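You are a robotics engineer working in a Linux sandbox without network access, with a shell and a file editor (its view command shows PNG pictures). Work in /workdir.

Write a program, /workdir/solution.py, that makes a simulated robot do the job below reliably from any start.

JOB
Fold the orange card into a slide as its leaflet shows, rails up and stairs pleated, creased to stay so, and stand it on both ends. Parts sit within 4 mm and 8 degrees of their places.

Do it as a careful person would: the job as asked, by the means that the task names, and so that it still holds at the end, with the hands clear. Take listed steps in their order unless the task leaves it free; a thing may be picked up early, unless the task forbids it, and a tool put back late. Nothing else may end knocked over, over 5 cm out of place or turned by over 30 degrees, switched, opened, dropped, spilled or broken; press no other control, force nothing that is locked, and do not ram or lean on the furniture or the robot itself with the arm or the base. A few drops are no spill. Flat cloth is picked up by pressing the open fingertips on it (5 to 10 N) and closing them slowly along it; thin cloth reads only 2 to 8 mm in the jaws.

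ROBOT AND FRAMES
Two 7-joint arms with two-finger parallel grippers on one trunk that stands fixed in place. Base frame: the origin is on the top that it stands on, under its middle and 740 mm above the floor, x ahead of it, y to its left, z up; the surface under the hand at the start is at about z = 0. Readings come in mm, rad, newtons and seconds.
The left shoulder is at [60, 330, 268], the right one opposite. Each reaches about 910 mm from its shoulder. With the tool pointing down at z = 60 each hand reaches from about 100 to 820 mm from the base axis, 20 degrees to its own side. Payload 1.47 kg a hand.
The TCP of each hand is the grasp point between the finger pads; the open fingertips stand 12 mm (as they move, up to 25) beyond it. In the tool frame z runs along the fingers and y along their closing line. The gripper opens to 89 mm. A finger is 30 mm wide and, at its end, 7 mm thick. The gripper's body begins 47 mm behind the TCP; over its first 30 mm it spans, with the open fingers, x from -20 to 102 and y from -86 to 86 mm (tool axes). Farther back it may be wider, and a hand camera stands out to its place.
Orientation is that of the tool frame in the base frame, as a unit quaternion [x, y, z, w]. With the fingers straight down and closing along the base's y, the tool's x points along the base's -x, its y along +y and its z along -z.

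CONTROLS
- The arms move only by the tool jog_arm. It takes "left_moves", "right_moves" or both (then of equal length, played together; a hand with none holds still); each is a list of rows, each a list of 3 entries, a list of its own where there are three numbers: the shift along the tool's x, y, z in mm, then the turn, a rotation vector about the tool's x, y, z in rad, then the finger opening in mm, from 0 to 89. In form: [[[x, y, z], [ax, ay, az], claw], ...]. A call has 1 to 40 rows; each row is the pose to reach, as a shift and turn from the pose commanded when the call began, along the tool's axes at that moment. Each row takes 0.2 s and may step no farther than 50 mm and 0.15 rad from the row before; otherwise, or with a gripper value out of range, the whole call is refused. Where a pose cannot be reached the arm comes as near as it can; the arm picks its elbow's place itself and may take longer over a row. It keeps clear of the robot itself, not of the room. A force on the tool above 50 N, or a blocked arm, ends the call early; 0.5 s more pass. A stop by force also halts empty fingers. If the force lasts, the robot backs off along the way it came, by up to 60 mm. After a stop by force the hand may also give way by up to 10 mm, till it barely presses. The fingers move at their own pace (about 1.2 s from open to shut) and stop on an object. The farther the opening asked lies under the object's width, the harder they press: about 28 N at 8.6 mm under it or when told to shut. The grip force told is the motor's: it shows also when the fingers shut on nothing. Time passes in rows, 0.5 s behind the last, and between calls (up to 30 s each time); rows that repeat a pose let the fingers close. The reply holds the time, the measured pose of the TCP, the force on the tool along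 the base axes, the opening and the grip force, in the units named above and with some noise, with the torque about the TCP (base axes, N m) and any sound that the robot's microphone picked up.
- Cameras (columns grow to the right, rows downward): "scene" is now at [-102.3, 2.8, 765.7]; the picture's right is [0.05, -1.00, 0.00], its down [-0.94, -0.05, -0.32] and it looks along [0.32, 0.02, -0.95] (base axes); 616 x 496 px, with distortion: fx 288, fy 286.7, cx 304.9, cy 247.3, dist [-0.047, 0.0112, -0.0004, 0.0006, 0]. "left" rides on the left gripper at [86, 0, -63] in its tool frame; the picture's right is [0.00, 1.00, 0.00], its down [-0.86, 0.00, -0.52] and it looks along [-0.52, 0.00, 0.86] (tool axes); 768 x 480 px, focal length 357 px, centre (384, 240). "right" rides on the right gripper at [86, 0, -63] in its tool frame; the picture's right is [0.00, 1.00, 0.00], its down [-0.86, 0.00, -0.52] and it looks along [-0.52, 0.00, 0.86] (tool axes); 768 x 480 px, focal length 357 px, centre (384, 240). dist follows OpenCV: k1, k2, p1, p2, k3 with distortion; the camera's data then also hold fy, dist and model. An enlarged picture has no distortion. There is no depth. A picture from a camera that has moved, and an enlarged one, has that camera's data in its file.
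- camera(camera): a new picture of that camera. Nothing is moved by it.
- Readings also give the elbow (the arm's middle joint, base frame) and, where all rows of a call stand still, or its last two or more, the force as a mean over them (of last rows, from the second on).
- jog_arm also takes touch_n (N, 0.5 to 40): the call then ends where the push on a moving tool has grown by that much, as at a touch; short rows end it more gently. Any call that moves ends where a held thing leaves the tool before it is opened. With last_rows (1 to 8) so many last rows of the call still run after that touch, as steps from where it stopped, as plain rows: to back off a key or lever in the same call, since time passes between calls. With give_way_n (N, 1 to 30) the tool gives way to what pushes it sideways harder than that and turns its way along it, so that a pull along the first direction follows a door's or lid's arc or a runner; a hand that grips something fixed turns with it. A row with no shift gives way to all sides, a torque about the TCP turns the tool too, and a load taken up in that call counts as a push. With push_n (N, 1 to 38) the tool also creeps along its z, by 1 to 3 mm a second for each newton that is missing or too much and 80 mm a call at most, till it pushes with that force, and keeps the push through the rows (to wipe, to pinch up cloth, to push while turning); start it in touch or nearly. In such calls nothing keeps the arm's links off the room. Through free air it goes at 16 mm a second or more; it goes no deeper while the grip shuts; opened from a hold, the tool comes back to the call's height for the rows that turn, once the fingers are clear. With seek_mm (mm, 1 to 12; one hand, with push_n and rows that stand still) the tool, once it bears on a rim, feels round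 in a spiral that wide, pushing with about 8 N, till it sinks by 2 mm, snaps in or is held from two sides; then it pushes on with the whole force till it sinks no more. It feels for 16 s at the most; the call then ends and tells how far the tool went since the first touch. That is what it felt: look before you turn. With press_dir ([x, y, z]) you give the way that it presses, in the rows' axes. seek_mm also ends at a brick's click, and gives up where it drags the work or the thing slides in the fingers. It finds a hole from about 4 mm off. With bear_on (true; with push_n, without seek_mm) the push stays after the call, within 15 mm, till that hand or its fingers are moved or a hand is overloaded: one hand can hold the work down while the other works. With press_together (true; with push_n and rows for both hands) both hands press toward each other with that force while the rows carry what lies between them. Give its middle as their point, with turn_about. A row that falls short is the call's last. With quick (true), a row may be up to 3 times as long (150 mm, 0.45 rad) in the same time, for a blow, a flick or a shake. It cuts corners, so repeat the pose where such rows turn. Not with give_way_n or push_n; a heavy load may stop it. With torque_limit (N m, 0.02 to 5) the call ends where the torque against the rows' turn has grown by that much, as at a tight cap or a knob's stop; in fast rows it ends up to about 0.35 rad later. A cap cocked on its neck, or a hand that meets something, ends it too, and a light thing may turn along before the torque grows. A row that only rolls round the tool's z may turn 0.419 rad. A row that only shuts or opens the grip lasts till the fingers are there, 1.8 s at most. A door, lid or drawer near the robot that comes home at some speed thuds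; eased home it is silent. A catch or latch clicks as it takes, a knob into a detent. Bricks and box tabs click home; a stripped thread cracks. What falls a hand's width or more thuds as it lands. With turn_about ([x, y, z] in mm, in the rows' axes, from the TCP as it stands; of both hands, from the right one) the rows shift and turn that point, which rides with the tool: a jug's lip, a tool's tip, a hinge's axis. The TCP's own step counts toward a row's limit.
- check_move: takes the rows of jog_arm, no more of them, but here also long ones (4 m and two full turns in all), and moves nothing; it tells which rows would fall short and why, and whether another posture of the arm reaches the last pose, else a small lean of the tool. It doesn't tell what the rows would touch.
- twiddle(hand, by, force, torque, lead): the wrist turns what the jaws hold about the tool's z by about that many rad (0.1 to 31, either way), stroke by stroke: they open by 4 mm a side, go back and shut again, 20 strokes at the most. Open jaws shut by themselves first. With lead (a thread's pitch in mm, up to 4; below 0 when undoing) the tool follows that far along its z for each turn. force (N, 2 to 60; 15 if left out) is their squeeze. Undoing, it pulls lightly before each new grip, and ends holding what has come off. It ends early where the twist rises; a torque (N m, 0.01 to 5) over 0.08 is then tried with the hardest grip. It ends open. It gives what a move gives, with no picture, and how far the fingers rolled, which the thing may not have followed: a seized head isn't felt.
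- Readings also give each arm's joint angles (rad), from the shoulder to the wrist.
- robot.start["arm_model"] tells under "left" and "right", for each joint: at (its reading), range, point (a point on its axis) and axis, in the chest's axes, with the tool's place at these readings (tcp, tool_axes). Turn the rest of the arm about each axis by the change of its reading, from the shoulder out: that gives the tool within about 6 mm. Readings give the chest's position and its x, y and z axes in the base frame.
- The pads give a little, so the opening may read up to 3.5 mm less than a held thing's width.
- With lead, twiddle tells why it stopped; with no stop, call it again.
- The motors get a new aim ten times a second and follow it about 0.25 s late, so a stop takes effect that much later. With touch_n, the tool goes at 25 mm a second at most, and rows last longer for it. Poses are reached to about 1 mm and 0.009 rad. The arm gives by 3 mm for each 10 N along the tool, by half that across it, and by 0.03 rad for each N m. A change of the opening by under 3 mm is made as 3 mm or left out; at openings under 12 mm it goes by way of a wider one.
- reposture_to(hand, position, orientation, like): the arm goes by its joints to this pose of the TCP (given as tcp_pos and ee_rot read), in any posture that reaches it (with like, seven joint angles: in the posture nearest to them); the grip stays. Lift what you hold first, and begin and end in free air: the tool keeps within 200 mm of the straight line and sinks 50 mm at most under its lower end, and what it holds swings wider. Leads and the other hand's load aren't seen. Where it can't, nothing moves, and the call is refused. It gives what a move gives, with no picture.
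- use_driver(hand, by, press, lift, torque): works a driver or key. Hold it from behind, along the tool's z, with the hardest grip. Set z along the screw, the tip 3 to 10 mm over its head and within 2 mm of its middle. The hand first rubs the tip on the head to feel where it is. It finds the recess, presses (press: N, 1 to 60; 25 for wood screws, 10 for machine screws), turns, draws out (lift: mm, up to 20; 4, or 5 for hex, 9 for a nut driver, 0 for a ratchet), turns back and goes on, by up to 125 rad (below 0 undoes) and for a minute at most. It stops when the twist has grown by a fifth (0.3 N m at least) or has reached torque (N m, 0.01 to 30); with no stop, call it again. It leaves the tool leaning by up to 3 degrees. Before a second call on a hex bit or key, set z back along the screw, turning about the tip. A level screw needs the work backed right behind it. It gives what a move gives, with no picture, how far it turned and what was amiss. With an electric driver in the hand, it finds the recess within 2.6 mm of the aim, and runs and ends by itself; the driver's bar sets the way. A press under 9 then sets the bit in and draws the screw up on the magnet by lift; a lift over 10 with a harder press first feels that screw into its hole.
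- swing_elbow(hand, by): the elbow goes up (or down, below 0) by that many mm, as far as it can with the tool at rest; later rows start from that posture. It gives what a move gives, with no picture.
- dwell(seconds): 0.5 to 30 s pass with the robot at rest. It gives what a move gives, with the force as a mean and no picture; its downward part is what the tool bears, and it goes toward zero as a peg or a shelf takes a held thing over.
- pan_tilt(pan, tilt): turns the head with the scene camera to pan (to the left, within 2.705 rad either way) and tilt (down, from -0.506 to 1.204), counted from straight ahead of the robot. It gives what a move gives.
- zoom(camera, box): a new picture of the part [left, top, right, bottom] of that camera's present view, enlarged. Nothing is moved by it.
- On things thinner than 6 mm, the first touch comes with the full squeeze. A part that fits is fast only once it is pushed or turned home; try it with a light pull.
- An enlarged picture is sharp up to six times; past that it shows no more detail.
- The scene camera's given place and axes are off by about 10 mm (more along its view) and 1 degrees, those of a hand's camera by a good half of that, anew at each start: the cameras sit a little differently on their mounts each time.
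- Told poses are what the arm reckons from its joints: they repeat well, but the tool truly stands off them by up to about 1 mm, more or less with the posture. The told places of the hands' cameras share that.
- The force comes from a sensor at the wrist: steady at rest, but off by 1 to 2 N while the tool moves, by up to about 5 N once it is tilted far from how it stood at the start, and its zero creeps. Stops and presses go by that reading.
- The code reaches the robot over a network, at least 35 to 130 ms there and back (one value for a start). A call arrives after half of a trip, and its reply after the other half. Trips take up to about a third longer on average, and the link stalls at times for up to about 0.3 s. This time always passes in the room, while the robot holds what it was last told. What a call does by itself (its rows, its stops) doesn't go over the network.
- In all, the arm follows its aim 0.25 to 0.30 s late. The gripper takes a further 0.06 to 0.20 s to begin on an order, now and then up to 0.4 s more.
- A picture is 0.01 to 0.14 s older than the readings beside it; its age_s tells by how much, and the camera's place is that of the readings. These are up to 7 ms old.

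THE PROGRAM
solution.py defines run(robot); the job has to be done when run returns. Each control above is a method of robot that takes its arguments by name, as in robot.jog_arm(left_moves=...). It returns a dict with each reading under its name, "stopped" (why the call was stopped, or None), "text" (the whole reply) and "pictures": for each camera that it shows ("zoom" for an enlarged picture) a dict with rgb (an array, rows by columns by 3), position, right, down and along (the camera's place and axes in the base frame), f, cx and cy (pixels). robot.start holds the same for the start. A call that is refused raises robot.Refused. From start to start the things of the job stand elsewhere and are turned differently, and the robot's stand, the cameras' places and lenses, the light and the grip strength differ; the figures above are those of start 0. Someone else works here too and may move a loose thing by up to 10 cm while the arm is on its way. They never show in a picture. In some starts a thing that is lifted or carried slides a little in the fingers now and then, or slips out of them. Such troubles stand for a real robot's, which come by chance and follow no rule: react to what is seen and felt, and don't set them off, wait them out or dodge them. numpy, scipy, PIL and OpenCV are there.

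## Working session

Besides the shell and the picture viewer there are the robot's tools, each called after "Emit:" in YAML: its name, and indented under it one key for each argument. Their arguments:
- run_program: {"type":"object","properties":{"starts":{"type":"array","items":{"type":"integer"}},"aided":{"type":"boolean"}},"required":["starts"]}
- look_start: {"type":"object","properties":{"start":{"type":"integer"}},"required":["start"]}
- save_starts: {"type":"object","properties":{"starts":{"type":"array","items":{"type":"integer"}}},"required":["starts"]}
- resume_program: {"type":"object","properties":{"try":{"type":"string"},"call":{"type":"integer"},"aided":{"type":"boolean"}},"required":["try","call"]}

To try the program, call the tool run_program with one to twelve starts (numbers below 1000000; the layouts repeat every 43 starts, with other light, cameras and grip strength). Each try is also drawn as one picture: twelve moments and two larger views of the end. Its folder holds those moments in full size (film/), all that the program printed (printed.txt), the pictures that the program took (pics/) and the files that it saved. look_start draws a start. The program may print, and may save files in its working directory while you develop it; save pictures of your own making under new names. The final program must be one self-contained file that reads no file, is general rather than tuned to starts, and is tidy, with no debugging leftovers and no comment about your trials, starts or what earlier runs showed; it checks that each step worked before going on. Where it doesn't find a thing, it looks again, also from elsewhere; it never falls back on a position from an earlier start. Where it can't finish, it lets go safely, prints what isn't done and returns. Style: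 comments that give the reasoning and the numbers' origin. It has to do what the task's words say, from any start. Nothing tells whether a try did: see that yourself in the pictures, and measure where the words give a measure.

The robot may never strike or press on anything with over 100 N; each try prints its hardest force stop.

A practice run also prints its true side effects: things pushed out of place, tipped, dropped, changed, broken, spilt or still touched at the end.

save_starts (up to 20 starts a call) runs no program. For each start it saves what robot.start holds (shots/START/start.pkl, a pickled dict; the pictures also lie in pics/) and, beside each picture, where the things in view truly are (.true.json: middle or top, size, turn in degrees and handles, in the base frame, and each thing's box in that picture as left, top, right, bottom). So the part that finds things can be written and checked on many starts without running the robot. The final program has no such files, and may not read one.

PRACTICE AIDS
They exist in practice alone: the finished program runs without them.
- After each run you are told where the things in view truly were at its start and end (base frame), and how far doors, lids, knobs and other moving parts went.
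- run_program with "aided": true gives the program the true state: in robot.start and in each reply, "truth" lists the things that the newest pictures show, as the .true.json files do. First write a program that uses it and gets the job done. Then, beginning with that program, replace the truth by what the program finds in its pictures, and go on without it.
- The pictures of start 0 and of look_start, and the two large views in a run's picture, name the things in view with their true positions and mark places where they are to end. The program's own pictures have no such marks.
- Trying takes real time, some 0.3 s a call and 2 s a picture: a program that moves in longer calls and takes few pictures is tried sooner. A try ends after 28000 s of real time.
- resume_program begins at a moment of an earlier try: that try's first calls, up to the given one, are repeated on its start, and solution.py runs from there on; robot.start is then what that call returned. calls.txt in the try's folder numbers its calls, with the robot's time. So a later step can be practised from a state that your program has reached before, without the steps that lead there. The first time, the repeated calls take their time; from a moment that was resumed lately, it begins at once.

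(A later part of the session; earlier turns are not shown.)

```bash
cd /workdir && cat src/a_geom.py src/b_card.py src/c_arm.py src/d_room.py
```

```text
"""Fold the orange card into a slide and stand it on the table.

The flat card cannot be pinched off the table, so one hand shoves it until the chute's foot juts over the
table's open edge, where the first hand takes it by its faces. It is folded in the air, in the leaflet's
order: the second hand raises both rails and bends the platform, keeps hold of the platform while the first
hand pleats the stairs, and stands the slide on a free spot. Before and after each step a model of the card
is fitted to the pictures.

Lengths are in mm, fold angles in degrees, all other angles in rad. Poses are 4 x 4 matrices.
"""
import itertools

import cv2
import numpy as np
from scipy import ndimage
from scipy.linalg import block_diag
from scipy.spatial.transform import Rotation

SIDES = ('left', 'right')
X, Y, Z = np.eye(3)


class Trouble(Exception):
    """A step did not work out."""


# ------------------------------------------------------------------------------------------------ poses

def unit(v):
    v = np.asarray(v, float)
    return v / np.linalg.norm(v, axis=-1, keepdims=True)


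def pose(rot=np.eye(3), at=(0, 0, 0)):
    rot, at = np.asarray(rot, float), np.asarray(at, float)
    out = np.zeros(np.broadcast_shapes(rot.shape[:-2], at.shape[:-1]) + (4, 4))
    out[..., :3, :3], out[..., :3, 3], out[..., 3, 3] = rot, at, 1
    return out


def shift(x=0., y=0., z=0.):
    return pose(at=np.stack(np.broadcast_arrays(x, y, z), -1))


def turn(axis, angle, through=(0, 0, 0)):
    """A turn by angle (a number or an array of them) about the line along axis through a point."""
    vectors = np.multiply.outer(angle, unit(axis))
    rot = Rotation.from_rotvec(vectors.reshape(-1, 3)).as_matrix().reshape(vectors.shape + (3,))
    return pose(rot, through - rot @ np.asarray(through, float))


def twist(v):
    """The pose made of a shift v[:3] and a rotation vector v[3:]."""
    return pose(Rotation.from_rotvec(v[3:]).as_matrix(), v[:3])


def rotvec(frame):
    return Rotation.from_matrix(frame[:3, :3]).as_rotvec()


def inv(frame):
    rot = np.swapaxes(frame[..., :3, :3], -1, -2)
    return pose(rot, -(rot @ frame[..., :3, 3:])[..., 0])


def apply(frame, points):
    return points @ np.swapaxes(frame[..., :3, :3], -1, -2) + frame[..., None, :3, 3]


def apart(a, b):
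    """Distance and angle between two poses."""
    step = inv(a) @ b
    return np.linalg.norm(step[:3, 3]), np.linalg.norm(rotvec(step))


def route(poses, mm=30., rad=.12):
    """Straight legs through the poses, cut into short steps; the first pose is left out."""
    steps = []
    for a, b in zip(poses, poses[1:]):
        far, wide = apart(a, b)
        count = int(max(1, np.ceil(far / mm), np.ceil(wide / rad)))
        spin = rotvec(inv(a) @ b)
        for s in np.arange(1, count + 1) / count:
            steps.append(shift(*(s * (b - a)[:3, 3])) @ a @ twist(np.r_[0, 0, 0, s * spin]))
    return steps


def on_table(x, y, yaw, z=0.):
    return shift(x, y, z) @ turn(Z, yaw)


def heading(frame):
    return np.arctan2(frame[..., 1, 0], frame[..., 0, 0])


def wrap(angle):
    return (angle + np.pi) % (2 * np.pi) - np.pi


def at_height(frame, z):
    return shift(z=z - frame[..., 2, 3]) @ frame


# ------------------------------------------------------------------------------------------------- card
# The card's frame lies in its mid-plane: x runs from the chute's foot to the stairs' foot and z stands on
# the printed face. Sizes were measured in enlarged pictures. A fold counts positive towards the printed face.

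THICK, HALF, RAIL = 1.8, 24., 17.                # thickness, half the strip's width, a rail's height
CUTS = (0., 160., 204., 232., 260., 288., 316., 344.)     # the chute's foot, six creases, the stairs' foot
TREAD = 28.
# Panel 0 is the chute, 1 the platform, 2 to 6 the stairs, 7 and 8 the rails at +y and -y. Fold i turns panel i + 1.
PANELS = [np.array([[a, -HALF, 0], [b, -HALF, 0], [b, HALF, 0], [a, HALF, 0]]) for a, b in zip(CUTS, CUTS[1:])]
PANELS += [np.array([[3, s * HALF, 0], [156, s * HALF, 0], [149, s * (HALF + RAIL), 0], [15, s * (HALF + RAIL), 0]])[::s]
           for s in (1, -1)]
CREASES = [((x, 0, 0), -Y) for x in CUTS[1:-1]] + [((0, s * HALF, 0), s * X) for s in (1, -1)]
RAIL_FOLD = {1: 6, -1: 7}
CHUTE, PLATFORM = 0, 1
FOLD_NAMES = ('platform', 'top riser', 'upper tread', 'middle riser', 'lower tread', 'bottom riser',
              'one rail', 'other rail')
LEAFLET = np.array([-42., -94., 94., -94., 94., -94., 92., 92.])        # the finished slide's folds
FLAT = np.zeros(8)


def panel_frames(folds, anchor=CHUTE):
    """For each panel the pose that takes it from the flat card to the folded one; the anchor stays put."""
    frames = [np.eye(4)]
    for i, (point, axis) in enumerate(CREASES):
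        frames.append(frames[i if i < 6 else 0] @ turn(axis, np.radians(folds[i]), point))
    return inv(frames[anchor]) @ np.array(frames)


def rim_points(step):
    """Points along every panel's rim: panel, place, direction of the rim and outward direction."""
    rows = []
    for index, corners in enumerate(PANELS):
        for a, b in zip(corners, np.roll(corners, -1, 0)):
            count = max(1, round(np.linalg.norm(b - a) / step))
            along = unit(b - a)
            rows += [(index, a + (b - a) * (k + .5) / count, along, np.cross(along, Z)) for k in range(count)]
    return [np.array(column) for column in zip(*rows)]


def card_balls(folds, anchor=CHUTE):
    """Balls (x, y, z, radius) that stand for the card when a way is checked."""
    panel, place, _, _ = rim_points(45.)
    points = apply(panel_frames(folds, anchor)[panel], place[:, None])[:, 0]
    return np.c_[points, np.full(len(points), 10.)]


def moved(frame, balls):
    return np.c_[apply(frame, balls[:, :3]), balls[:, 3]]


# --------------------------------------------------------------------------------------- arms and hands

def tip(gap):
    """How far the fingertips stand beyond the TCP: they swing on 55 mm links (12 mm open, 24.5 mm shut)."""
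    return np.sqrt(55 ** 2 - (gap / 2 - 9) ** 2) - 29.9


def fingers_at(point, along, camera, gap=THICK):
    """The tool's pose with the fingertips at point, the fingers along along and the camera towards camera."""
    return pose(np.c_[camera, np.cross(along, camera), along], point - tip(gap) * np.asarray(along))


FINGER_BALLS = 8


def hand_balls(gap):
    """Balls in the tool's frame that cover the gripper as pictures show it; the fingers' come first."""
    y, z = gap / 2, tip(gap)
    pairs = [(-8, y + 4, z - 6, 7), (8, y + 4, z - 6, 7), (0, y + 7, z - 22, 15), (0, y + 13, z - 46, 16),
             (0, 42 + .28 * gap, -62, 20), (0, 22, -80, 33), (0, 20, -120, 37)]
    return np.array([(x, s * y, z, r) for x, y, z, r in pairs for s in (1, -1)]
                    + [(94, 0, -77, 29), (60, 0, -105, 22), (-45, 0, -98, 26), (0, 0, -165, 44)])


# Balls on the right arm's links: (joint that carries it, x, y, z, radius), from the shoulder with all joints at zero.
# The left arm is its mirror image.
LINK_BALLS = np.array([(1, 0, 0, 0, 56), (1, 0, 88, 0, 56), (1, 0, 88, 55, 54), (1, 0, 75, 105, 52), (1, 0, 15, 125, 56),
                       (1, 0, 0, 175, 52), (2, 15, -15, 230, 56),
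                       (3, 52, 25, 293, 50), (3, 52, -55, 293, 52), (3, -5, -50, 365, 48), (3, -25, 0, 390, 52),
                       (3, -25, 0, 445, 50),
                       (4, -25, 0, 505, 50), (4, -25, 0, 570, 55), (4, -25, 38, 635, 45), (4, -25, -38, 635, 45),
                       (5, -101, 0, 625, 45), (5, -101, 0, 670, 45)])
SHOULDER, UPPER_ARM, WRIST = 5, 7, 14       # so many balls make the shoulder and the upper arm; here the wrist begins
JOINT_ROOM = .08                # kept free at both ends of each joint's range


class Arm:
    """Kinematics of one arm from robot.start, for many postures at once."""

    def __init__(self, start, side):
        model = start['arm_model'][side]
        frame = pose(np.transpose(start['chest axes']), start['chest position'])
        points, axes = [], []
        for point, axis, reading in zip(model['point'], model['axis'], model['at']):
            points.append(apply(frame, np.array([point]))[0])
            axes.append(unit(frame[:3, :3] @ axis))
            frame = frame @ turn(axis, -reading, point)
        self.points, self.axes = np.array(points), np.array(axes)
        self.zero = frame @ pose(Rotation.from_matrix(np.transpose(model['tool_axes'])).as_matrix(), model['tcp'])
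        self.low, self.high = np.transpose(model['range'])
        self.centres = self.points[1] + LINK_BALLS[:, 1:4] * (1, 1 if side == 'right' else -1, 1)
        self.cross = np.array([np.cross(np.eye(3), axis) for axis in self.axes])

    def links(self, q):
        q = np.asarray(q)[..., None, None]
        rot = np.eye(3) + np.sin(q) * self.cross + (1 - np.cos(q)) * (self.cross @ self.cross)
        frames = pose(rot, self.points - (rot @ self.points[:, :, None])[..., 0])
        for i in range(1, 7):
            frames[..., i, :, :] = frames[..., i - 1, :, :] @ frames[..., i, :, :]
        return frames

    def tool(self, q):
        return self.links(q)[..., 6, :, :] @ self.zero

    def seeds(self, count, random):
        return random.uniform(self.low + .3, self.high - .3, (count, 7))

    def room(self, q):
        """How far each joint may still go."""
        return np.minimum(q - self.low, self.high - q) - JOINT_ROOM

    def solve(self, goal, q, rounds):
        """Least-motion steps from q towards goal, as jog_arm takes them. Gives the postures and the miss in mm."""
        for count in range(rounds + 1):
            frames = self.links(q)
            tool = frames[..., 6, :, :] @ self.zero
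            spin = np.cross(tool[..., :3, :3], goal[..., :3, :3], axis=-2).sum(-1) / 2
            error = np.concatenate([(goal - tool)[..., :3, 3] / 300, spin], -1)     # 300 mm weigh as much as 1 rad
            if count == rounds:
                flipped = (tool[..., :3, :3] * goal[..., :3, :3]).sum((-1, -2)) < 1
                return q, 300 * (np.linalg.norm(error, axis=-1) + flipped)
            axes = (frames[..., :3, :3] @ self.axes[:, :, None])[..., 0]
            levers = tool[..., None, :3, 3] - apply(frames, self.points[:, None])[..., 0, :]
            rates = np.concatenate([np.cross(axes, levers) / 300, axes], -1)
            damping = (1e-4 + .05 * (error ** 2).sum(-1))[..., None, None] * np.eye(6)
            step = (rates @ np.linalg.solve(np.swapaxes(rates, -1, -2) @ rates + damping, error[..., None]))[..., 0]
            q = np.clip(q + step / np.maximum(1, abs(step).max(-1, keepdims=True) / .4), self.low, self.high)

    def track(self, q, path):
        """The postures (path's steps, starts, 7) in which the tool follows path from each of q, and how much
        room is left to the joints' ends; that is negative where it cannot follow, or only by a sudden swing."""
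        postures, room = [], np.full(len(q), np.inf)
        for goal in path:
            new, miss = self.solve(goal, q, 3)
            room = np.minimum(room, self.room(new).min(-1))
            room[(miss > 1) | (abs(new - q).max(-1) > .5)] = -1
            postures.append(q := new)
        return np.array(postures), room

    def balls(self, q, carried):
        """Centres and radii of the balls on the links, followed by those that ride on the tool."""
        frames = self.links(q)
        own = apply(frames[..., LINK_BALLS[:, 0], :, :], self.centres[:, None])[..., 0, :]
        riding = apply(frames[..., 6, :, :] @ self.zero, carried[:, :3])
        return np.concatenate([own, riding], -2), np.r_[LINK_BALLS[:, 4], carried[:, 3]]


def ball_gaps(centres, radii, others, other_radii):
    """The smallest gap between two sets of balls."""
    squares = ((centres ** 2).sum(-1)[..., None] + (others ** 2).sum(-1)[..., None, :]
               - 2 * centres @ np.swapaxes(others, -1, -2))
    return (np.sqrt(np.maximum(squares, 0)) - radii[:, None] - other_radii).min((-1, -2))


# ------------------------------------------------------------------------------------------------- room

CELL = 4.
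GRID = np.stack(np.meshgrid(np.arange(-800, 800, CELL), np.arange(-900, 900, CELL), [0.], indexing='ij'), -1)[:, :, 0]
CLUTTER = 280.          # the tallest thing on the table is the leaflet, 265 mm
HOVER = 350.            # a hand that points down clears it with its TCP this high
DEPTH = 800.            # the table from its open edge to the wall
SPACE = 8.              # spacing of the table of distances
MARGIN = 12.            # the least clearance of a planned way; half of it is for the cameras' error
# The robot's own stand as upright boxes with round corners, measured in side views:
# middle (x, y), half the sides (x, y) without the corners, the corners' radius, foot and top.
STAND = [(0, 0, 0, 0, 50, 0, 50), (0, 0, 0, 0, 36, 0, 82), (-16, 0, 85, 21, 4, 82, 107), (-70, 0, 0, 0, 25, 82, 120)]
STAND += [(-.27 * (z - 95), 0, 16, 12, 4, z, z + 30) for z in range(100, 680, 30)]              # the leaning mast
for _y in (330, -330):                                                          # each arm's flange, column and plugs
    STAND += [(60, _y, 0, 0, 64, 0, 12), (60, _y, 0, 0, 52, 0, 230), (25, _y, 35, 0, 26, 15, 75)]
HEAD = (-150, 0, 20, 0, 66, 684, 850)
# Balls that roughly fill the stand, to tell what it hides from a camera.
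STAND_BALLS = np.array([(x + dx, y, z, wide + radius + 3) for x, y, long, wide, radius, foot, top in STAND
                        for dx in np.linspace(wide - long, long - wide, 1 + (long - wide) // 12)
                        for z in np.arange(foot + 10, top, 25)])


def cell_of(points):
    return (points[..., :2] - GRID[0, 0, :2]) / CELL


class Room:
    """Where the table is bare, where it ends, and how far any point is from all that must not be touched.

    A place up to the leaflet's height is free if some view shows bare table through it, or bare table lies under it."""

    def __init__(self, views, covered=False):
        """covered marks the cells under the card."""
        # The cells round the stand's feet are hidden by the robot itself.
        feet = np.linalg.norm(GRID, axis=-1) < 130
        for y in (330, -330):
            feet |= np.linalg.norm(GRID - (60, y, 0), axis=-1) < 110
        covered = ndimage.binary_dilation(covered & np.ones_like(feet), iterations=2)
        grounds = []
        for view in views:
            wood, orange = view.wood_and_orange()
            ground = ndimage.binary_opening(wood | orange & covered, iterations=2)
            # The leaflet's drawings are as warm as wood, but small.
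            labels, _ = ndimage.label(ground)
            grounds.append(ground & (np.bincount(labels.ravel()) * CELL ** 2 > 130 ** 2)[labels])
        # So are the door and far furniture, but they do not hang together with the table.
        wood = np.any(grounds, 0)
        labels, _ = ndimage.label(wood | feet)
        wood &= labels == np.bincount(labels[wood], minlength=1).argmax()
        if wood.sum() * CELL ** 2 < 300 ** 2:
            raise Trouble('the table is not to be seen')

        # The robot is mounted at the table's open side, so that is the nearest edge; the wall is at the opposite one.
        hull = cv2.convexHull(GRID[wood][:, :2].astype(np.float32))[:, 0]
        angles = np.radians(np.arange(0, 360, .2))
        normals = np.c_[np.cos(angles), np.sin(angles)]
        extent = (hull @ normals.T).max(0)
        self.outward, self.edge = np.r_[normals[extent.argmin()], 0], extent.min()

        self.bare = wood | feet | covered
        blocked = ndimage.binary_opening(~self.bare & (self.beyond_edge(GRID) < -16), iterations=2)
        step = round(SPACE / CELL)
        plan = GRID[::step, ::step, None].astype(np.float32)
        z = np.arange(-120, 1000, SPACE, dtype=np.float32)
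        field = np.maximum(DEPTH + self.beyond_edge(plan), 0 * z).astype(np.float32)
        grounds = [ndimage.binary_erosion(ground & wood).astype(np.float32) for ground in grounds]
        for level in np.arange(0, CLUTTER, 20, dtype=np.float32):
            solid = blocked.copy()
            for view, ground in zip(views, grounds):
                eye = view.frame[:3, 3]
                behind = eye + (GRID - eye) * eye[2] / max(eye[2] - level, 1)
                solid &= view.sample(ground, cell_of(behind)[..., ::-1]) < 1
            sideways = CELL * cv2.distanceTransform(np.uint8(~solid), cv2.DIST_L2, 0)[::step, ::step, None]
            field = np.minimum(field, np.hypot(sideways, np.maximum(abs(z - level - 10) - 10, 0)))
        for x, y, long, wide, radius, foot, top in STAND + [HEAD]:
            sideways = np.linalg.norm(np.maximum(abs(plan[..., :2] - np.float32([x, y])) - np.float32([long, wide]), 0), axis=-1)
            outside = np.hypot(np.maximum(sideways - radius, 0), np.maximum(0, np.maximum(foot - z, z - top)))
            field = np.minimum(field, outside + MARGIN / 2)         # no camera is needed to place the stand
        self.field, self.corner = field, np.r_[GRID[0, 0, :2], z[0]]

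    def beyond_edge(self, points):
        return points @ self.outward - self.edge

    def to_things(self, points):
        """Distance to the things on the table, the wall and the robot's stand."""
        index = ((points - self.corner) / SPACE).reshape(-1, 3).T
        return ndimage.map_coordinates(self.field, index, order=1, mode='nearest').reshape(points.shape[:-1])

    def to_table(self, points):
        return np.hypot(np.maximum(self.beyond_edge(points), 0), np.maximum(points[..., 2], 0))
```

```bash
cd /workdir && cat src/e_view.py src/f_rig.py
```

```text
# ----------------------------------------------------------------------------------------------- seeing

def warmth(rgb):
    """Red over blue, which shadow does not change. By lamp and camera it is 0.4 to 0.75 for the table's wood; floor,
    leaflet and robot lie 0.25 to 0.45 under that, and the card 0.8 over it."""
    return np.log((rgb[..., 0] + 6.) / (rgb[..., 2] + 6.))


def commonest(values, low, high):
    counts, edges = np.histogram(values, np.arange(low, high, .02))
    return edges[ndimage.uniform_filter1d(counts, 3, mode='constant').argmax()] + .01


class Camera:
    """How a camera truly sits on its mount, as far as the pictures so far tell, and how warm wood looks to it."""

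    def __init__(self, mm, degrees):
        self.offset, self.wood = np.zeros(6), None
        self.cover = np.diag(np.repeat([mm, np.radians(degrees)], 3) ** 2)


class View:
    """One picture without distortion, with the balls that may hide things in it and the hands' poses."""

    def __init__(self, picture, camera, balls, hands):
        self.camera, self.balls, self.hands = camera, balls, hands
        self.told = pose(np.c_[picture['right'], picture['down'], picture['along']], picture['position'])
        self.focal = np.array([picture['f'], picture.get('fy') or picture['f']])
        self.centre = np.array([picture['cx'], picture['cy']]) - .5
        rgb = picture['rgb']
        if picture.get('dist') is not None:
            matrix = np.vstack([np.c_[np.diag(self.focal), self.centre], Z])
            rgb = cv2.undistort(rgb, matrix, np.array(picture['dist'], float))
        self.rgb = cv2.GaussianBlur(rgb.astype(np.float32), (0, 0), .7)
        self.warmth = warmth(self.rgb)

    @property
    def frame(self):
        return self.told @ twist(self.camera.offset)

    def pixels(self, local):
        """Where points given in the camera's own frame show."""
        return self.centre + self.focal * local[..., :2] / np.maximum(local[..., 2:], 1e-3)

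    def project(self, points):
        return self.pixels(apply(inv(self.frame), points))

    def inside(self, pixels, border=2):
        return ((pixels > border) & (pixels < np.array(self.warmth.shape[::-1]) - 1 - border)).all(-1)

    def hidden(self, points, slack):
        """Whether a ball of the robot, grown by slack, stands between the camera and each point."""
        eye = self.frame[:3, 3]
        offsets, radii = self.balls[:, :3] - eye, self.balls[:, 3] + slack
        far = np.linalg.norm(points - eye, axis=-1, keepdims=True)
        along, squares = (points - eye) / far @ offsets.T, (offsets ** 2).sum(-1)
        housing = squares < (radii + 10) ** 2
        return (~housing & (along > 0) & (along < far + radii / 2) & (squares - along ** 2 < radii ** 2)).any(-1)

    @staticmethod
    def sample(image, pixels):
        pixels = np.clip(pixels, -10, 10000).astype(np.float32)
        return cv2.remap(image, pixels[..., 0], pixels[..., 1], cv2.INTER_LINEAR, borderMode=cv2.BORDER_REPLICATE)

    def from_above(self):
        """The warmth of each cell of the table's plane."""
        pixels = self.project(GRID)
        return np.where(self.inside(pixels, 4), self.sample(self.warmth, pixels), -9)

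    def wood_and_orange(self):
        excess = self.from_above() - self.camera.wood
        return (excess > -.14) & (excess < .4), excess >= .4


def flat_outline(frame):
    """The cells that the flat card covers."""
    mask = np.zeros(GRID.shape[:2], np.uint8)
    for corners in PANELS:
        cv2.fillConvexPoly(mask, np.int32(16 * cell_of(apply(frame, corners))[:, ::-1]), 1, shift=4)
    return mask > 0


def find_flat_card(view):
    """Slides the flat card's outline over the table at every heading. Gives the best pose and its score (up to 1).

    Orange inside and wood around count for it, and the reverse against it; what is hidden does not count."""
    wood, orange = view.wood_and_orange()
    signed = orange.astype(np.float32) - wood
    middle, half = np.round(cell_of(np.zeros(3))).astype(int), 50
    best = (-1., None)
    for yaw in np.radians(np.arange(0, 360, 3)):
        frame = turn(Z, yaw) @ shift(-CUTS[-1] / 2, 0, THICK / 2)
        inner = flat_outline(frame)[middle[0] - half:middle[0] + half + 1, middle[1] - half:middle[1] + half + 1]
        ring = ndimage.binary_dilation(inner, iterations=4) & ~inner
        score = cv2.filter2D(signed, -1, np.float32(inner / inner.sum() - ring / ring.sum()) / 2)
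        cell = np.unravel_index(score.argmax(), score.shape)
        best = max(best, (score[cell], shift(*GRID[cell]) @ frame), key=lambda entry: entry[0])
    return best[1], best[0]


RIM = rim_points(5.)
PRISMS = np.array([np.vstack([corners + Z * THICK / 2, corners - Z * THICK / 2]) for corners in PANELS])


def outline_points(view, panels):
    """The points of the card's rims that make its outline in the view; panels are poses in the camera's frame.

    Gives their panels, their places on the flat card, and the outline's outward direction in the picture."""
    panel, place, along, _ = RIM

    def local(points):
        return apply(panels[panel], points[:, None])[:, 0]

    tangent = view.pixels(local(place + along)) - view.pixels(local(place))
    normal = unit(tangent[:, ::-1] * (1, -1) + 1e-9)
    # Either side of a rim may be outline, and then it is the edge of that face which lies farther out.
    outer = np.sign(((view.pixels(local(place + Z)) - view.pixels(local(place))) * normal).sum(-1))[:, None] * Z * THICK / 2
    ahead = local(place)[:, 2] > 25
    panel, place, normal = np.tile(panel, 2), np.vstack([place + outer, place - outer]), np.vstack([normal, -normal])
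    pixels = view.pixels(local(place))
    drawn = np.zeros(view.warmth.shape, np.uint8)
    for corners in apply(panels, PRISMS):
        hull = cv2.convexHull(np.int32(8 * np.clip(view.pixels(corners), -20000, 20000)))
        cv2.fillConvexPoly(drawn, hull, 1, shift=3)
    keep = np.tile(ahead, 2) & view.inside(pixels, 4)
    keep &= ~view.sample(drawn, pixels[:, None] + normal[:, None] * np.array([[2.], [5.]])).any(1)
    keep &= ~view.hidden(apply(view.frame, local(place)), 2.)
    return panel[keep], place[keep], normal[keep]


def find_edges(view, pixels, normal, reach):
    """How far along each normal, within its reach (in pixels), orange ends, and how clearly it does."""
    steps = reach[:, None] * np.linspace(-1.5, 1.5, 49)
    excess = view.sample(view.warmth, pixels[:, None] + steps[..., None] * normal[:, None]) - view.camera.wood
    orange = np.clip((excess - .25) / .3, 0, 1)
    drop = ndimage.correlate1d(orange, np.repeat([1, 0, -1], [7, 1, 7]) / 7, axis=1, mode='nearest')
    best = (drop * np.exp(-np.linspace(-1.5, 1.5, 49) ** 2 / 2))[:, 8:-8].argmax(1) + 8
    rows = np.arange(len(best))
    found = steps[rows, best]
    # Warmth is no linear measure in a blurred edge. The share of the card's colour in 6 pixels across it is.
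    for _ in range(2):
        across = found[:, None] + np.linspace(-3, 3, 13)
        rgb = view.sample(view.rgb, pixels[:, None] + across[..., None] * normal[:, None])
        contrast = rgb[:, 0] - rgb[:, -1]
        share = ((rgb - rgb[:, -1:]) * contrast[:, None]).sum(-1) / ((contrast ** 2).sum(-1, keepdims=True) + 1)
        found = found + np.clip(6 * (share[:, 1:] + share[:, :-1]).mean(1) / 2 - 3, -1.5, 1.5)
    return found, np.clip(2 * drop[rows, best] - .4, 0, 1)


class Card:
    """The card as it is believed to be. frame is the pose of the anchor panel, in the holder's tool frame if any."""

    def __init__(self, frame, folds=FLAT, anchor=CHUTE, holder=None):
        self.frame, self.folds, self.anchor, self.holder = frame, np.array(folds, float), anchor, holder
        self.match, self.doubt = 0., np.full(14, np.inf)

    def panels(self):
        """The panels' poses in the room, as the holder stands now."""
        return (self.holder.at if self.holder else np.eye(4)) @ self.frame @ panel_frames(self.folds, self.anchor)

    def fitted(self, views, sway, bend=0., reach=12.):
        """Fits the card's outline to the views, along with the errors of their cameras' mounts.

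        sway (a shift and a turn in the card's axes) and bend (the folds) tell how far off it may be, and reach
        how far in mm its edges are looked for. The result's match is the share of the outline that was found and its
        doubt what is left of sway and bend. learn() keeps what was found out about the cameras."""
        cameras = list(dict.fromkeys(view.camera for view in views))
        slots = {camera: slice(14 + 6 * i, 20 + 6 * i) for i, camera in enumerate(cameras)}
        root = block_diag(np.diag(np.r_[sway, bend * np.ones(8)]), *[np.linalg.cholesky(c.cover) for c in cameras])
        pivot = shift(*PANELS[self.anchor].mean(0))

        def card_at(x):
            change = root @ x
            return Card(self.frame @ pivot @ twist(change[:6]) @ inv(pivot), self.folds + change[6:14], self.anchor, self.holder)

        def panels_at(x):
            card, change = card_at(x), root @ x
            panels = card.frame @ panel_frames(card.folds, card.anchor)
            return [inv(view.frame @ twist(change[slots[view.camera]])) @ view.hands.get(self.holder, np.eye(4)) @ panels
                    for view in views]

        x, unknown = np.zeros(len(root)), np.flatnonzero(np.diag(root))
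        for mm in list(np.geomspace(reach, 1.5, 8)) + [1.5]:
            base, nudged = panels_at(x), [panels_at(x + 1e-3 * np.eye(len(x))[i]) for i in unknown]
            parts = []
            for k, view in enumerate(views):
                panel, place, normal = outline_points(view, base[k])
                if not len(panel):
                    continue
                local = apply(np.array([base[k]] + [panels[k] for panels in nudged])[:, panel], place[:, None])[:, :, 0]
                pixels = view.pixels(local)
                span = np.maximum(3, mm * view.focal[0] / local[0, :, 2])
                found, clear = find_edges(view, pixels[0], normal, span)
                # Neighbours err alike, so a point counts as if it were 1 pixel and 0.6 mm off.
                noise = np.hypot(1, .6 * view.focal[0] / local[0, :, 2])
                parts.append((((pixels[1:] - pixels[0]) * normal).sum(-1).T * 1e3, found, clear, span, noise))
            if not parts:
                return card_at(x)
            rates, found, clear, span, noise = (np.concatenate(column) for column in zip(*parts))
            step = np.zeros(len(unknown))
            for _ in range(4):
                weight = clear / noise ** 2 / (1 + ((found - rates @ step) / (span / 3)) ** 2)
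                stiff = rates.T @ (weight[:, None] * rates) + np.eye(len(unknown))
                step = np.linalg.solve(stiff, rates.T @ (weight * found) - x[unknown])
            x[unknown] += step

        card, cover = card_at(x), root[:, unknown] @ np.linalg.inv(stiff) @ root[:, unknown].T
        card.match = np.mean((clear > .3) & (abs(found - rates @ step) < 1.5 * noise))
        card.doubt = np.sqrt(np.diag(cover)[:14])
        card.mounts = [(camera, camera.offset + (root @ x)[slot], cover[slot, slot]) for camera, slot in slots.items()]
        return card

    def learn(self):
        # The arms' told poses are off by up to 1 mm, by posture, so the mounts are never taken as better known.
        for camera, offset, cover in self.mounts:
            camera.offset, camera.cover = offset, cover + Camera(.5, .1).cover
        return self


# ----------------------------------------------------------------------------------------------- moving

class Hand:
    def __init__(self, start, side):
        self.side, self.sign, self.arm = side, 1 if side == 'left' else -1, Arm(start, side)

    def read(self, reply):
        key = self.side + '_'
        self.at = pose(Rotation.from_quat(reply[key + 'ee_rot']).as_matrix(), reply[key + 'tcp_pos'])
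        self.q = np.array(reply[key + 'joint angles'])
        self.force = np.array(reply[key + 'ft_force'])
        self.opening = reply[key + 'finger_gap']

    def balls(self):
        return np.column_stack(self.arm.balls(self.q, hand_balls(self.opening)))


class Rig:
    """The robot's controls in terms of poses, with ways that keep clear of the room."""

    def __init__(self, robot):
        self.robot, self.room, self.card = robot, None, None
        self.hands = [Hand(robot.start, side) for side in SIDES]
        # The errors of the cameras' told places are those of the robot's description.
        self.cameras = {'scene': Camera(12, 1.), 'left': Camera(6, .6), 'right': Camera(6, .6)}
        self.cameras['scene'].wood = commonest(warmth(robot.start['pictures']['scene']['rgb']), .34, .95)
        self.random = np.random.default_rng(0)
        self.note(robot.start)
        for hand in self.hands:
            hand.aim, hand.gap = hand.at, min(89., hand.opening)

    def other(self, hand):
        return self.hands[hand is self.hands[0]]

    def load(self, holder):
        """Balls of the card if that hand holds it, in its tool's frame; with None, if it is on the table."""
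        if not self.card or self.card.holder is not holder:
            return np.zeros((0, 4))
        return moved(self.card.frame, card_balls(self.card.folds, self.card.anchor))

    def note(self, reply):
        for hand in self.hands:
            hand.read(reply)
            if reply.get('stopped'):        # after a stop both arms go on from where they are
                hand.aim = hand.at
        return (reply.get('stopped') or '').split('\n')[0]

    def play(self, hand, poses, gap=None, **options):
        """Plays one row a pose. Gives why it was stopped, or ''."""
        hand.gap = hand.gap if gap is None else float(gap)
        for first in range(0, len(poses), 40):
            batch = poses[first:first + 40]
            steps = [inv(hand.aim) @ goal for goal in batch]
            rows = [[step[:3, 3].tolist(), rotvec(step).tolist(), hand.gap] for step in steps]
            hand.aim = batch[-1]
            stopped = self.note(self.robot.jog_arm(**{hand.side + '_moves': rows}, **options))
            if stopped:
                return stopped
        return ''

    def go(self, hand, *poses, mm=30., rad=.12, gap=None):
        """Goes straight through the poses and makes sure that the hand got there."""
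        stopped = self.play(hand, route([hand.aim, *poses], mm, rad) + [poses[-1]], gap)
        far, wide = apart(hand.at, poses[-1])
        if stopped or far > 5 or wide > .05:
            hand.aim = hand.at
            raise Trouble(f'the {hand.side} hand did not get through: {stopped or f"{far:.0f} mm, {wide:.2f} rad short"}')

    def follow(self, hand, poses):
        """Plays the poses against whatever the card sets against them."""
        stopped = self.play(hand, poses + poses[-1:])
        if stopped:
            raise Trouble(f'the {hand.side} hand was stopped: {stopped}')

    def grip(self, hand, gap):
        # A row that only works the fingers lasts till they are there; the second lets them settle.
        self.play(hand, [hand.aim] * 2, gap)

    def pinch(self, hand):
        self.grip(hand, 0)
        return self.holds(hand)

    @staticmethod
    def holds(hand):
        """The opening reads 2 mm on the card and 0 on nothing."""
        return 1 < hand.opening < 4

    def wait(self, seconds):
        self.note(self.robot.dwell(seconds=seconds))

    def settle(self):
        """With both hands free of each other, takes their measured poses as the base of the next rows."""
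        self.wait(.5)
        for hand in self.hands:
            hand.aim = hand.at

    def view(self, name):
        picture = self.robot.camera(camera=name)['pictures'][name]
        balls = np.vstack([STAND_BALLS] + [hand.balls() for hand in self.hands])
        return View(picture, self.cameras[name], balls, {hand: hand.at for hand in self.hands})

    def clearance(self, hand, q, gap, working=False):
        """The least distance of arm, hand and load from room and robot in each posture of q.

        At work, the hand is meant to come close to the table, the card and the other hand."""
        own = hand_balls(gap)
        centres, radii = hand.arm.balls(q, np.vstack([own, self.load(hand)]))
        links, mate = len(LINK_BALLS), self.other(hand)
        solid = np.r_[UPPER_ARM:links, links + FINGER_BALLS:links + len(own)] if working else np.r_[UPPER_ARM:len(radii)]
        others = mate.balls()[:links] if working else np.vstack([mate.balls(), moved(mate.at, self.load(mate)), self.load(None)])
        return np.min([(self.room.to_things(centres[..., SHOULDER:, :]) - radii[SHOULDER:]).min(-1),
                       (self.room.to_table(centres[..., solid, :]) - radii[solid]).min(-1),
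                       ball_gaps(centres[..., WRIST:, :], radii[WRIST:], centres[..., :UPPER_ARM, :], radii[:UPPER_ARM]),
                       ball_gaps(centres, radii, others[:, :3], others[:, 3])], 0)

    def postures(self, hand, poses, gap, seeds=40, like=None):
        """Postures at the first pose from which the hand can jog through the rest, as (worth, posture), best first."""
        arm = hand.arm
        q = np.vstack([hand.q if like is None else like, arm.seeds(seeds, self.random)])
        q, miss = arm.solve(poses[0], q, 30)
        q = q[miss < .5]
        if not len(q):
            return []
        ways, room = arm.track(q, [poses[0]] + route(poses, 40, .15))
        ways, room = ways[:, room > 0], room[room > 0]
        if not len(room):
            return []
        clear = self.clearance(hand, ways, gap, working=True).min(0)
        # Clearance counts up to 40 mm and the joints' room up to 0.3 rad; beyond that, a near posture is better.
        worth = np.minimum(clear, 40) + 60 * np.minimum(room, .3) - 1.5 * abs(ways[0] - hand.q).sum(-1)
        return [(worth[i], ways[0, i]) for i in np.argsort(-worth) if clear[i] > MARGIN / 2]

    def joint_way(self, hand, goal):
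        """Postures that lead to goal on straight lines of the joints, clear of everything; None if none are found.

        Trees of such lines grow from both ends towards random postures till they meet."""
        at_ends = self.clearance(hand, np.array([hand.q, goal]), hand.gap)
        if at_ends[1] < 0:
            return None
        needed = min(2 * MARGIN, at_ends.min() - 2)

        def free(a, b):
            a, b = np.broadcast_arrays(a, b)
            good = np.ones(len(a), bool)
            # A coarse pass weeds out most lines cheaply; the fine one looks every 0.04 rad.
            for count in (5, int(abs(b - a).max(initial=0) / .04) + 2):
                if good.any():
                    q = a[good] + np.linspace(0, 1, count)[:, None, None] * (b - a)[good]
                    good[good] = self.clearance(hand, q, hand.gap).min(0) > needed
            return good

        def nearest(tree, postures):
            return np.linalg.norm(np.array([way[-1] for way in tree]) - postures[:, None], axis=-1).argmin(1)

        def straightened(way):
            ahead = np.flatnonzero(free(way[0], np.array(way[1:])) | (np.arange(len(way) - 1) == 0))[-1] + 1
            return [way[ahead]] + (straightened(way[ahead:]) if ahead < len(way) - 1 else [])

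        trees, new = ([[hand.q]], [[goal]]), [[goal]]
        for count in range(60):
            tree = trees[count % 2]
            ends = np.array([way[-1] for way in new]).reshape(-1, 7)
            mates = [tree[i] for i in nearest(tree, ends)]
            for i in np.flatnonzero(free(ends, np.array([way[-1] for way in mates]).reshape(-1, 7)))[:1]:
                return straightened((mates[i] + new[i][::-1])[::-1 if count % 2 else 1])
            targets = hand.arm.seeds(100, self.random)
            stems = [tree[i] for i in nearest(tree, targets)]
            starts = np.array([way[-1] for way in stems])
            ends = starts + unit(targets - starts) * self.random.uniform(.1, 1., (len(stems), 1))
            new = [stems[i] + [ends[i]] for i in np.flatnonzero(free(starts, ends))]
            tree += new
        return None

    def travel(self, hand, goals):
        """Takes the arm by its joints to the first of the postures to which there is a way."""
        for goal in goals:
            way = self.joint_way(hand, goal)
            if way is None:
                continue
            try:
                for a, b in zip([hand.q] + way, way):
                    # In pieces of 0.6 rad the tool keeps near a straight line, so reposture_to makes no way of its own.
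                    for q in np.linspace(a, b, int(np.ceil(abs(b - a).max() / .6 - .01)) + 1)[1:]:
                        self.repose(hand, q)
                return
            except self.robot.Refused:
                continue
        raise Trouble(f'the {hand.side} arm finds no clear way')

    def repose(self, hand, q):
        goal = hand.arm.tool(q)
        stopped = self.note(self.robot.reposture_to(
            hand=hand.side, position=goal[:3, 3].tolist(), like=q.tolist(),
            orientation=Rotation.from_matrix(goal[:3, :3]).as_quat().tolist()))
        if stopped:
            raise Trouble(f'the {hand.side} arm was stopped on its way: {stopped}')
        hand.aim = goal

    def reach(self, hand, poses, gap, like=None):
        """Brings the hand to the first pose, in a posture from which it can jog through the rest."""
        if gap != hand.gap:
            self.grip(hand, gap)
        options = self.postures(hand, poses, gap, 120, like)
        self.travel(hand, [q for _, q in options[:6]])
        self.go(hand, poses[0])

    def park(self, hand):
        """Stands the upper arm upright, with the shoulder's bulge turned outward and the hand hanging some 400 mm out
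        and up: clear of the table, of the head's view and of the other arm's way."""
        bulge, outward = np.transpose(list(itertools.product((2.6, -2.6), np.radians(np.arange(-55, 150, 20)))))
        q = np.tile([0, .15, 0, 1.55, 0, 1.6, np.clip(hand.q[6], -2.5, 2.5)], (len(outward), 1))
        q[:, :3:2] = hand.sign * np.sign(hand.arm.axes[0, 2]) * np.c_[bulge, wrap(outward - bulge)]
        clear = np.where(hand.arm.room(q).min(-1) > 0, self.clearance(hand, q, hand.gap), 0)
        worth = np.minimum(clear, 60) - 5 * abs(outward - .45) + bulge
        self.travel(hand, [q[i] for i in np.argsort(-worth) if clear[i] > 2 * MARGIN][:6])
```

```bash
cd /workdir && cat src/g_plan.py src/h_fetch.py
```

```text
# ------------------------------------------------------------------------------- planning on the table

STRADDLE = 171.         # here the 30 mm fingers, astride the strip, touch the rails' ends
LANDING = 176.          # they come down 5 mm short of them
WIDE, SNUG = 58., 50.   # openings round the 48 mm strip: to come down, and to steer it without squeezing it
BITE = 22.              # how deep the chute's foot is pinched
JAWS = 20.              # the opening for that
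OVERHANG = 22.          # how far the finger under it is to clear the table's edge
FLAT_RIM = rim_points(28.)[1]
FLAT_RIM = FLAT_RIM[(abs(FLAT_RIM[:, 1]) > HALF + 1) | (FLAT_RIM[:, 0] < 1)
                    | (FLAT_RIM[:, 0] > CUTS[1]) & (abs(FLAT_RIM[:, 1]) > HALF - 1) | (FLAT_RIM[:, 0] > CUTS[-1] - 1)]


def astride(x, facing, height=0., gap=SNUG):
    """The tool in the flat card's frame, fingers on both sides of the strip, their tips so high over the table."""
    return shift(x) @ fingers_at(Z * (height - THICK / 2), -Z, facing * X, gap)


def foot_pinch(facing, depth=BITE):
    """The tool in the card's frame, pinching the chute's foot by its faces."""
    return fingers_at(X * depth, X, facing * Y)


def pinch_way(frame, facing):
    return [frame @ foot_pinch(facing, -60), frame @ foot_pinch(facing), shift(z=50) @ frame @ foot_pinch(facing)]


def overhang(room, frames):
    """By how much the finger under the chute's foot would clear the table's edge."""
    return room.beyond_edge(apply(frames, np.array([[BITE, 16, 0], [BITE, -16, 0]]))).min(-1)


def hand_room(room, tools, gap):
    """How clear the gripper is, in each of the poses, of things and of the table."""
    balls = hand_balls(gap)
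    centres = apply(tools, balls[:, :3])
    return np.minimum((room.to_things(centres) - balls[:, 3]).min(-1),
                      (room.to_table(centres) - balls[:, 3])[..., FINGER_BALLS:].min(-1))


def choose_pinch(rig, frame, margin=MARGIN / 2):
    """The hand and the side for its camera with which the chute's foot is best pinched where it is, if any."""
    options = []
    for hand, facing in itertools.product(rig.hands, (1, -1)):
        way = pinch_way(frame, facing)
        if hand_room(rig.room, way[1], JAWS) > margin:
            options += [(worth, hand, facing) for worth, _ in rig.postures(hand, way, JAWS)[:1]]
    return max(options, key=lambda option: option[0], default=None)


class Stroke:
    """One go of a hand: the place where its fingers are astride, the card's frames, and a posture to begin in."""

    def __init__(self, hand, facing, place, frames, posture):
        self.hand, self.facing, self.place, self.frames, self.posture = hand, facing, place, frames, posture

    def landing(self, height, frame=None):
        frame = self.frames[0] if frame is None else frame
        return frame @ astride(max(self.place, LANDING), self.facing, height, WIDE)

    def tools(self):
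        return self.frames @ astride(self.place, self.facing)

    def way(self):
        return [self.landing(ABOVE), self.landing(0), *self.tools(), shift(z=ABOVE) @ self.tools()[-1]]


ABOVE = 100.                            # a stroke begins and ends so high over the card
PLACES = (STRADDLE, 210., 245., 280., 310., 335.)   # where the fingers may be astride
STEP, SPIN = 12., np.radians(4)         # the moves of the search, and the size of its cells
RELAY = 400.                            # a further stroke weighs as much as so many mm of way
LIFTED = -1
STATE = np.dtype([('frame', float, (4, 4)), ('mode', int), ('q', float, 7), ('cost', float), ('parent', int)])


class Search:
    """A best-first search for strokes that bring the chute's foot out over the open edge.

    Fingers astride the strip can move it sideways and turn it, and at the rails' ends push it chute first; they cannot
    pull it. Between mast, arm and leaflet only few postures get through, so a state holds the arm's posture besides
    the card's frame and the mode (hand, side of the camera, place). Between strokes the mode is LIFTED."""

    def __init__(self, rig, frame):
        self.rig, self.room, self.seen = rig, rig.room, set()
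        self.modes = list(itertools.product(rig.hands, (1, -1), PLACES))
        self.signs, self.places = np.transpose([(hand.sign, place) for hand, _, place in self.modes])
        self.tools = np.array([astride(place, facing) for _, facing, place in self.modes])
        # The card may start out closer to something than it is to come later.
        self.least = min(MARGIN / 2, self.room.to_things(apply(frame, FLAT_RIM)).min() - 1)
        self.start = np.array([(frame, LIFTED, np.zeros(7), 0, -1)], STATE)

    def keys(self, states):
        """A number for each state's cell. Cells between strokes are three times as coarse, and ignore the posture."""
        frames, down = states['frame'], (states['mode'] != LIFTED)[:, None]
        spot = np.c_[(frames @ shift(STRADDLE))[:, :2, 3] / STEP, heading(frames) / SPIN] / np.where(down, 1, 3)
        cells = np.c_[spot, states['mode'], down * states['q'][:, :5:2] / 1.5, overhang(self.room, frames) > OVERHANG]
        return np.floor(cells).astype(int) @ np.cumprod([1, 256, 256, 128, 32, 8, 8, 8])

    def unseen(self, states):
        """The cheapest state of each cell that the search has not been in."""
        states = states[np.argsort(states['cost'])]
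        keys, first = np.unique(self.keys(states), return_index=True)
        return states[first[[key not in self.seen for key in keys.tolist()]]]

    def follow(self, states, heights, rounds=3):
        """Takes the arms through the heights over each state, and gives the least room that they have on the way."""
        clear = np.full(len(states), np.inf)
        for hand, height in itertools.product(self.rig.hands, heights):
            own = (self.signs[states['mode']] == hand.sign) & (clear > MARGIN)
            tools = shift(z=height) @ states['frame'][own] @ self.tools[states['mode'][own]]
            q, miss = hand.arm.solve(tools, states['q'][own], rounds)
            follows = (miss < 1) & (abs(q - states['q'][own]).max(-1) < (.4 if rounds == 3 else 7))
            room = np.minimum(self.rig.clearance(hand, q, WIDE, working=True), MARGIN + 100 * hand.arm.room(q).min(-1) - 3)
            clear[own], states['q'][own] = np.minimum(clear[own], follows * room), q
        return clear

    def possible(self, states):
        """Those states in which card and gripper have room and the table is under the fingers and the card's middle."""
        frames, tools = states['frame'], states['frame'] @ self.tools[states['mode']]
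        inland = -np.maximum(self.room.beyond_edge(tools[:, :3, 3]), self.room.beyond_edge((frames @ shift(STRADDLE))[:, :3, 3]))
        return states[(self.room.to_things(apply(frames, FLAT_RIM)).min(-1) > self.least) & (inland > 45)
                      & (hand_room(self.room, tools, WIDE) > MARGIN)]

    def priced(self, states, clear, length):
        """Those states that the arm can take. Their way counts for more where less than 35 mm are free."""
        card = self.room.to_things(apply(states['frame'], FLAT_RIM)).min(-1)
        states['cost'] += length * ((np.maximum(35 - np.array([clear, card]), 0) / 10) ** 2).sum(0)
        return states[clear > MARGIN]

    def landings(self, states, seeds=24):
        states = np.repeat(states, len(self.modes))
        states['mode'], states['cost'] = np.arange(len(states)) % len(self.modes), states['cost'] + RELAY
        states = np.repeat(self.possible(states), seeds)
        states['q'] = self.rig.hands[0].arm.seeds(len(states), self.rig.random)
        states = states[self.follow(states, [ABOVE], 20) > MARGIN]
        return self.priced(states, self.follow(states, np.linspace(ABOVE, 0, 4)), 4 * STEP)

    def moves(self, states):
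        steps = np.array(list(itertools.product((0, -1), (0, 1, -1), (0, 1, -1)))[1:])
        states, steps = np.repeat(states, len(steps)), np.tile(steps, (len(states), 1))
        place = self.places[states['mode']]
        states['frame'] = states['frame'] @ shift(place) @ on_table(*(steps * (STEP, STEP, SPIN)).T) @ shift(-place)
        states['cost'] += STEP * np.linalg.norm(steps, axis=1)
        states = self.possible(self.unseen(states[(steps[:, 0] == 0) | (place == STRADDLE)]))
        return self.priced(states, self.follow(states, [0]), STEP)

    def lifts(self, states):
        lifted = states.copy()
        lifted['mode'] = LIFTED
        new = [key not in self.seen for key in self.keys(lifted).tolist()]
        return lifted[new][self.follow(states[new], np.linspace(0, ABOVE, 4)[1:]) > MARGIN]

    def strokes(self):
        """The strokes of the cheapest plan; none if there is no plan."""
        waiting, passed = self.start, []
        while len(waiting):
            missing = np.maximum(OVERHANG - overhang(self.room, waiting['frame']), 0)
            # Overrating what is still to go makes the search much shorter, and its plans little longer.
            bound = waiting['cost'] + 3 * missing + RELAY * ((waiting['mode'] == LIFTED) & (missing > 0))
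            due = bound < bound.min() + 5 * STEP
            now, waiting, missing = waiting[due], waiting[~due], missing[due]
            passed.append(now.copy())
            now['parent'], lifted = sum(map(len, passed)) - len(now) + np.arange(len(now)), now['mode'] == LIFTED
            for state in now[lifted & (missing == 0)]:
                if choose_pinch(self.rig, state['frame'], 2 * MARGIN):
                    print('N%d H%d C%d' % (sum(map(len, passed)), sum((p['mode'] < 0).sum() for p in passed), state['cost']), end=' ')
                    return self.traced(np.concatenate(passed), state['parent'])
            new = self.unseen(np.concatenate([self.landings(now[lifted]), self.moves(now[~lifted]), self.lifts(now[~lifted])]))
            self.seen.update(self.keys(new).tolist())
            waiting = np.concatenate([waiting, new])
        return []

    def traced(self, states, last):
        chain = [last]
        while states['parent'][chain[-1]] >= 0:
            chain.append(states['parent'][chain[-1]])
        parts = [states[list(part)] for _, part in itertools.groupby(chain[::-1], lambda k: states['mode'][k])]
        return [Stroke(*self.modes[part['mode'][0]], part['frame'], part['q'][0]) for part in parts[1::2]]


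# ------------------------------------------------------------------------------------ fetching the card

FOUND = .7              # a fit holds if so much of the card's visible outline is where it should be


def lying(mm):
    """How far off a card on the table may be, if its middle is known to so many mm."""
    return np.array([mm, mm, .3, .002, .002, mm / 200])


def shifted(a, b):
    """The farthest that an end of the card lies apart in two frames."""
    ends = np.outer([0, CUTS[-1]], X)
    return np.linalg.norm(apply(a, ends) - apply(b, ends), axis=-1).max()


def look_around(rig):
    views = []
    for pan in (1.4, -1.4, 0.):
        rig.note(rig.robot.pan_tilt(pan=pan, tilt=1.2))
        views.append(rig.view('scene'))
    return views


def locate(rig, views):
    """Searches the whole table for the flat card."""
    for view in views[::-1]:
        frame, score = find_flat_card(view)
        card = Card(frame).fitted(views, lying(12), reach=20)
        if score > .4 and card.match > FOUND:
            rig.card = card.learn()
            return
    raise Trouble('the flat card is not to be seen')


def relocate(rig):
    for hand in rig.hands:
        rig.park(hand)
    views = look_around(rig)
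    locate(rig, views)
    return views


def still_there(rig, camera, mm):
    """Looks whether the card lies within so many mm of where it is believed to, and refines its place."""
    card = rig.card.fitted([rig.view(camera)], lying(mm / 2), reach=mm)
    if card.match < FOUND or shifted(card.frame, rig.card.frame) > 2 * mm:
        return False
    rig.card = card
    return True


def study(rig, hand):
    """Looks at the card from three sides with a hand's camera, which tells the card's place apart from the camera's
    error, and gives the views. The head watches that nobody moves the card meanwhile; if so, there are none."""
    middle = (rig.card.frame @ shift(STRADDLE))[:3, 3]
    inland = np.arctan2(*-rig.room.outward[1::-1])
    views, taken = [rig.view('scene')], []
    for angle, far in itertools.product(hand.sign * np.array([.2, 1, -.6, 1.8, -1.4, 2.6, -2.2]), (230, 130)):
        spot = on_table(*middle[:2], inland + angle) @ fingers_at(X * far + Z * (HOVER + 20), -Z, X, 89)
        if len(taken) < 3 and angle not in taken and rig.postures(hand, [spot], 89):
            rig.reach(hand, [spot], 89)
            views.append(rig.view(hand.side))
            taken.append(angle)
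    rig.park(hand)
    views.append(rig.view('scene'))
    # Each camera has its own colour cast.
    rig.cameras[hand.side].wood = commonest([view.from_above()[rig.room.bare] for view in views[1:-1]], .1, 1.1)
    before, after = (rig.card.fitted([view], lying(5)) for view in (views[0], views[-1]))
    card = rig.card.fitted(views, lying(8), reach=20)
    if min(card.match, after.match) < FOUND or shifted(before.frame, after.frame) > 3:
        return []
    rig.card = card.learn()
    return views[1:-1]


def survey(rig):
    """Maps the table and finds the card: first roughly, so as to move the arms out of the head's view, then again, and
    last with the hands' cameras. They see what the arms hide from the head, and how far the leaflet leans back."""
    for hand in rig.hands:
        if hand.at[2, 3] < HOVER:
            rig.go(hand, at_height(hand.aim, HOVER + 20))
    views = look_around(rig)
    rig.room = Room(views)
    views += relocate(rig)
    rig.room = Room(views, flat_outline(rig.card.frame))
    for hand in rig.hands:
        for _ in range(3):
            if close := study(rig, hand):
                break
            relocate(rig)
        else:
            raise Trouble('the card does not lie still')
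        views += close
    rig.room = Room(views, flat_outline(rig.card.frame))


def shove(rig, stroke):
    """Comes down astride the card and takes it through the stroke. Tells whether the card is in sight afterwards."""
    hand = stroke.hand
    rig.park(rig.other(hand))
    rig.reach(hand, stroke.way(), WIDE, stroke.posture)
    # Someone may move the card while the arm is on its way, so the last look is from just above it.
    for height in (ABOVE, 25):
        rig.go(hand, stroke.landing(height, rig.card.frame))
        if not still_there(rig, hand.side, 10):
            rig.go(hand, stroke.landing(ABOVE))
            return False
    frame = rig.card.frame
    rig.go(hand, stroke.landing(5, frame), mm=8)
    if not rig.play(hand, route([hand.aim, stroke.landing(-4, frame)], mm=1), touch_n=2):
        rig.go(hand, stroke.landing(ABOVE))
        raise Trouble('the fingers did not feel the table')
    # The fingers must stay within the card's thickness of the table, so they slide on it with a light push.
    level = shift(z=hand.at[2, 3] - stroke.landing(0, frame)[2, 3] + tip(SNUG) - tip(WIDE))
    rig.play(hand, [level @ frame @ astride(max(stroke.place, LANDING), stroke.facing)] * 3, SNUG)
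    way = [hand.aim, level @ frame @ astride(stroke.place, stroke.facing), *(level @ stroke.tools()[1:])]
    stopped = rig.play(hand, route(way, mm=6, rad=.03), push_n=3)
    rig.settle()
    rig.play(hand, [shift(z=1) @ hand.aim] * 2, WIDE)
    rig.go(hand, shift(z=ABOVE) @ hand.aim)
    rig.card = Card(at_height(hand.aim @ inv(astride(stroke.place, stroke.facing)), THICK / 2))
    return not stopped and still_there(rig, hand.side, 20)


def take(rig, hand, facing):
    """Pinches the chute's foot where it juts over the edge, and lifts the card."""
    rig.park(rig.other(hand))
    rig.reach(hand, pinch_way(rig.card.frame, facing), JAWS)
    if not still_there(rig, 'scene', 6) or overhang(rig.room, rig.card.frame) < OVERHANG / 3:
        return False
    before, pinch, lifted = pinch_way(rig.card.frame, facing)
    rig.go(hand, before)
    stopped = rig.play(hand, route([before, pinch], mm=5), touch_n=4)
    if not stopped and rig.pinch(hand):
        rig.card = Card(inv(foot_pinch(facing)), holder=hand)
        rig.go(hand, lifted, mm=10)
        return True
    rig.grip(hand, JAWS)
    rig.go(hand, before, mm=10)
    return False


def fetch(rig):
    """Shoves the card to the table's open edge and takes it there."""
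    survey(rig)
    for _ in range(12):
        frame = rig.card.frame
        pinch = overhang(rig.room, frame) > OVERHANG / 2 and choose_pinch(rig, frame)
        if pinch:
            if take(rig, *pinch[1:]):
                return
            seen = False
        else:
            strokes = Search(rig, frame).strokes()
            if not strokes:
                raise Trouble('there is no way to shove the card to the edge')
            stroke = strokes[0]
            seen = shove(rig, stroke)
        if not seen:
            relocate(rig)
    raise Trouble('the card does not get to the edge')
```

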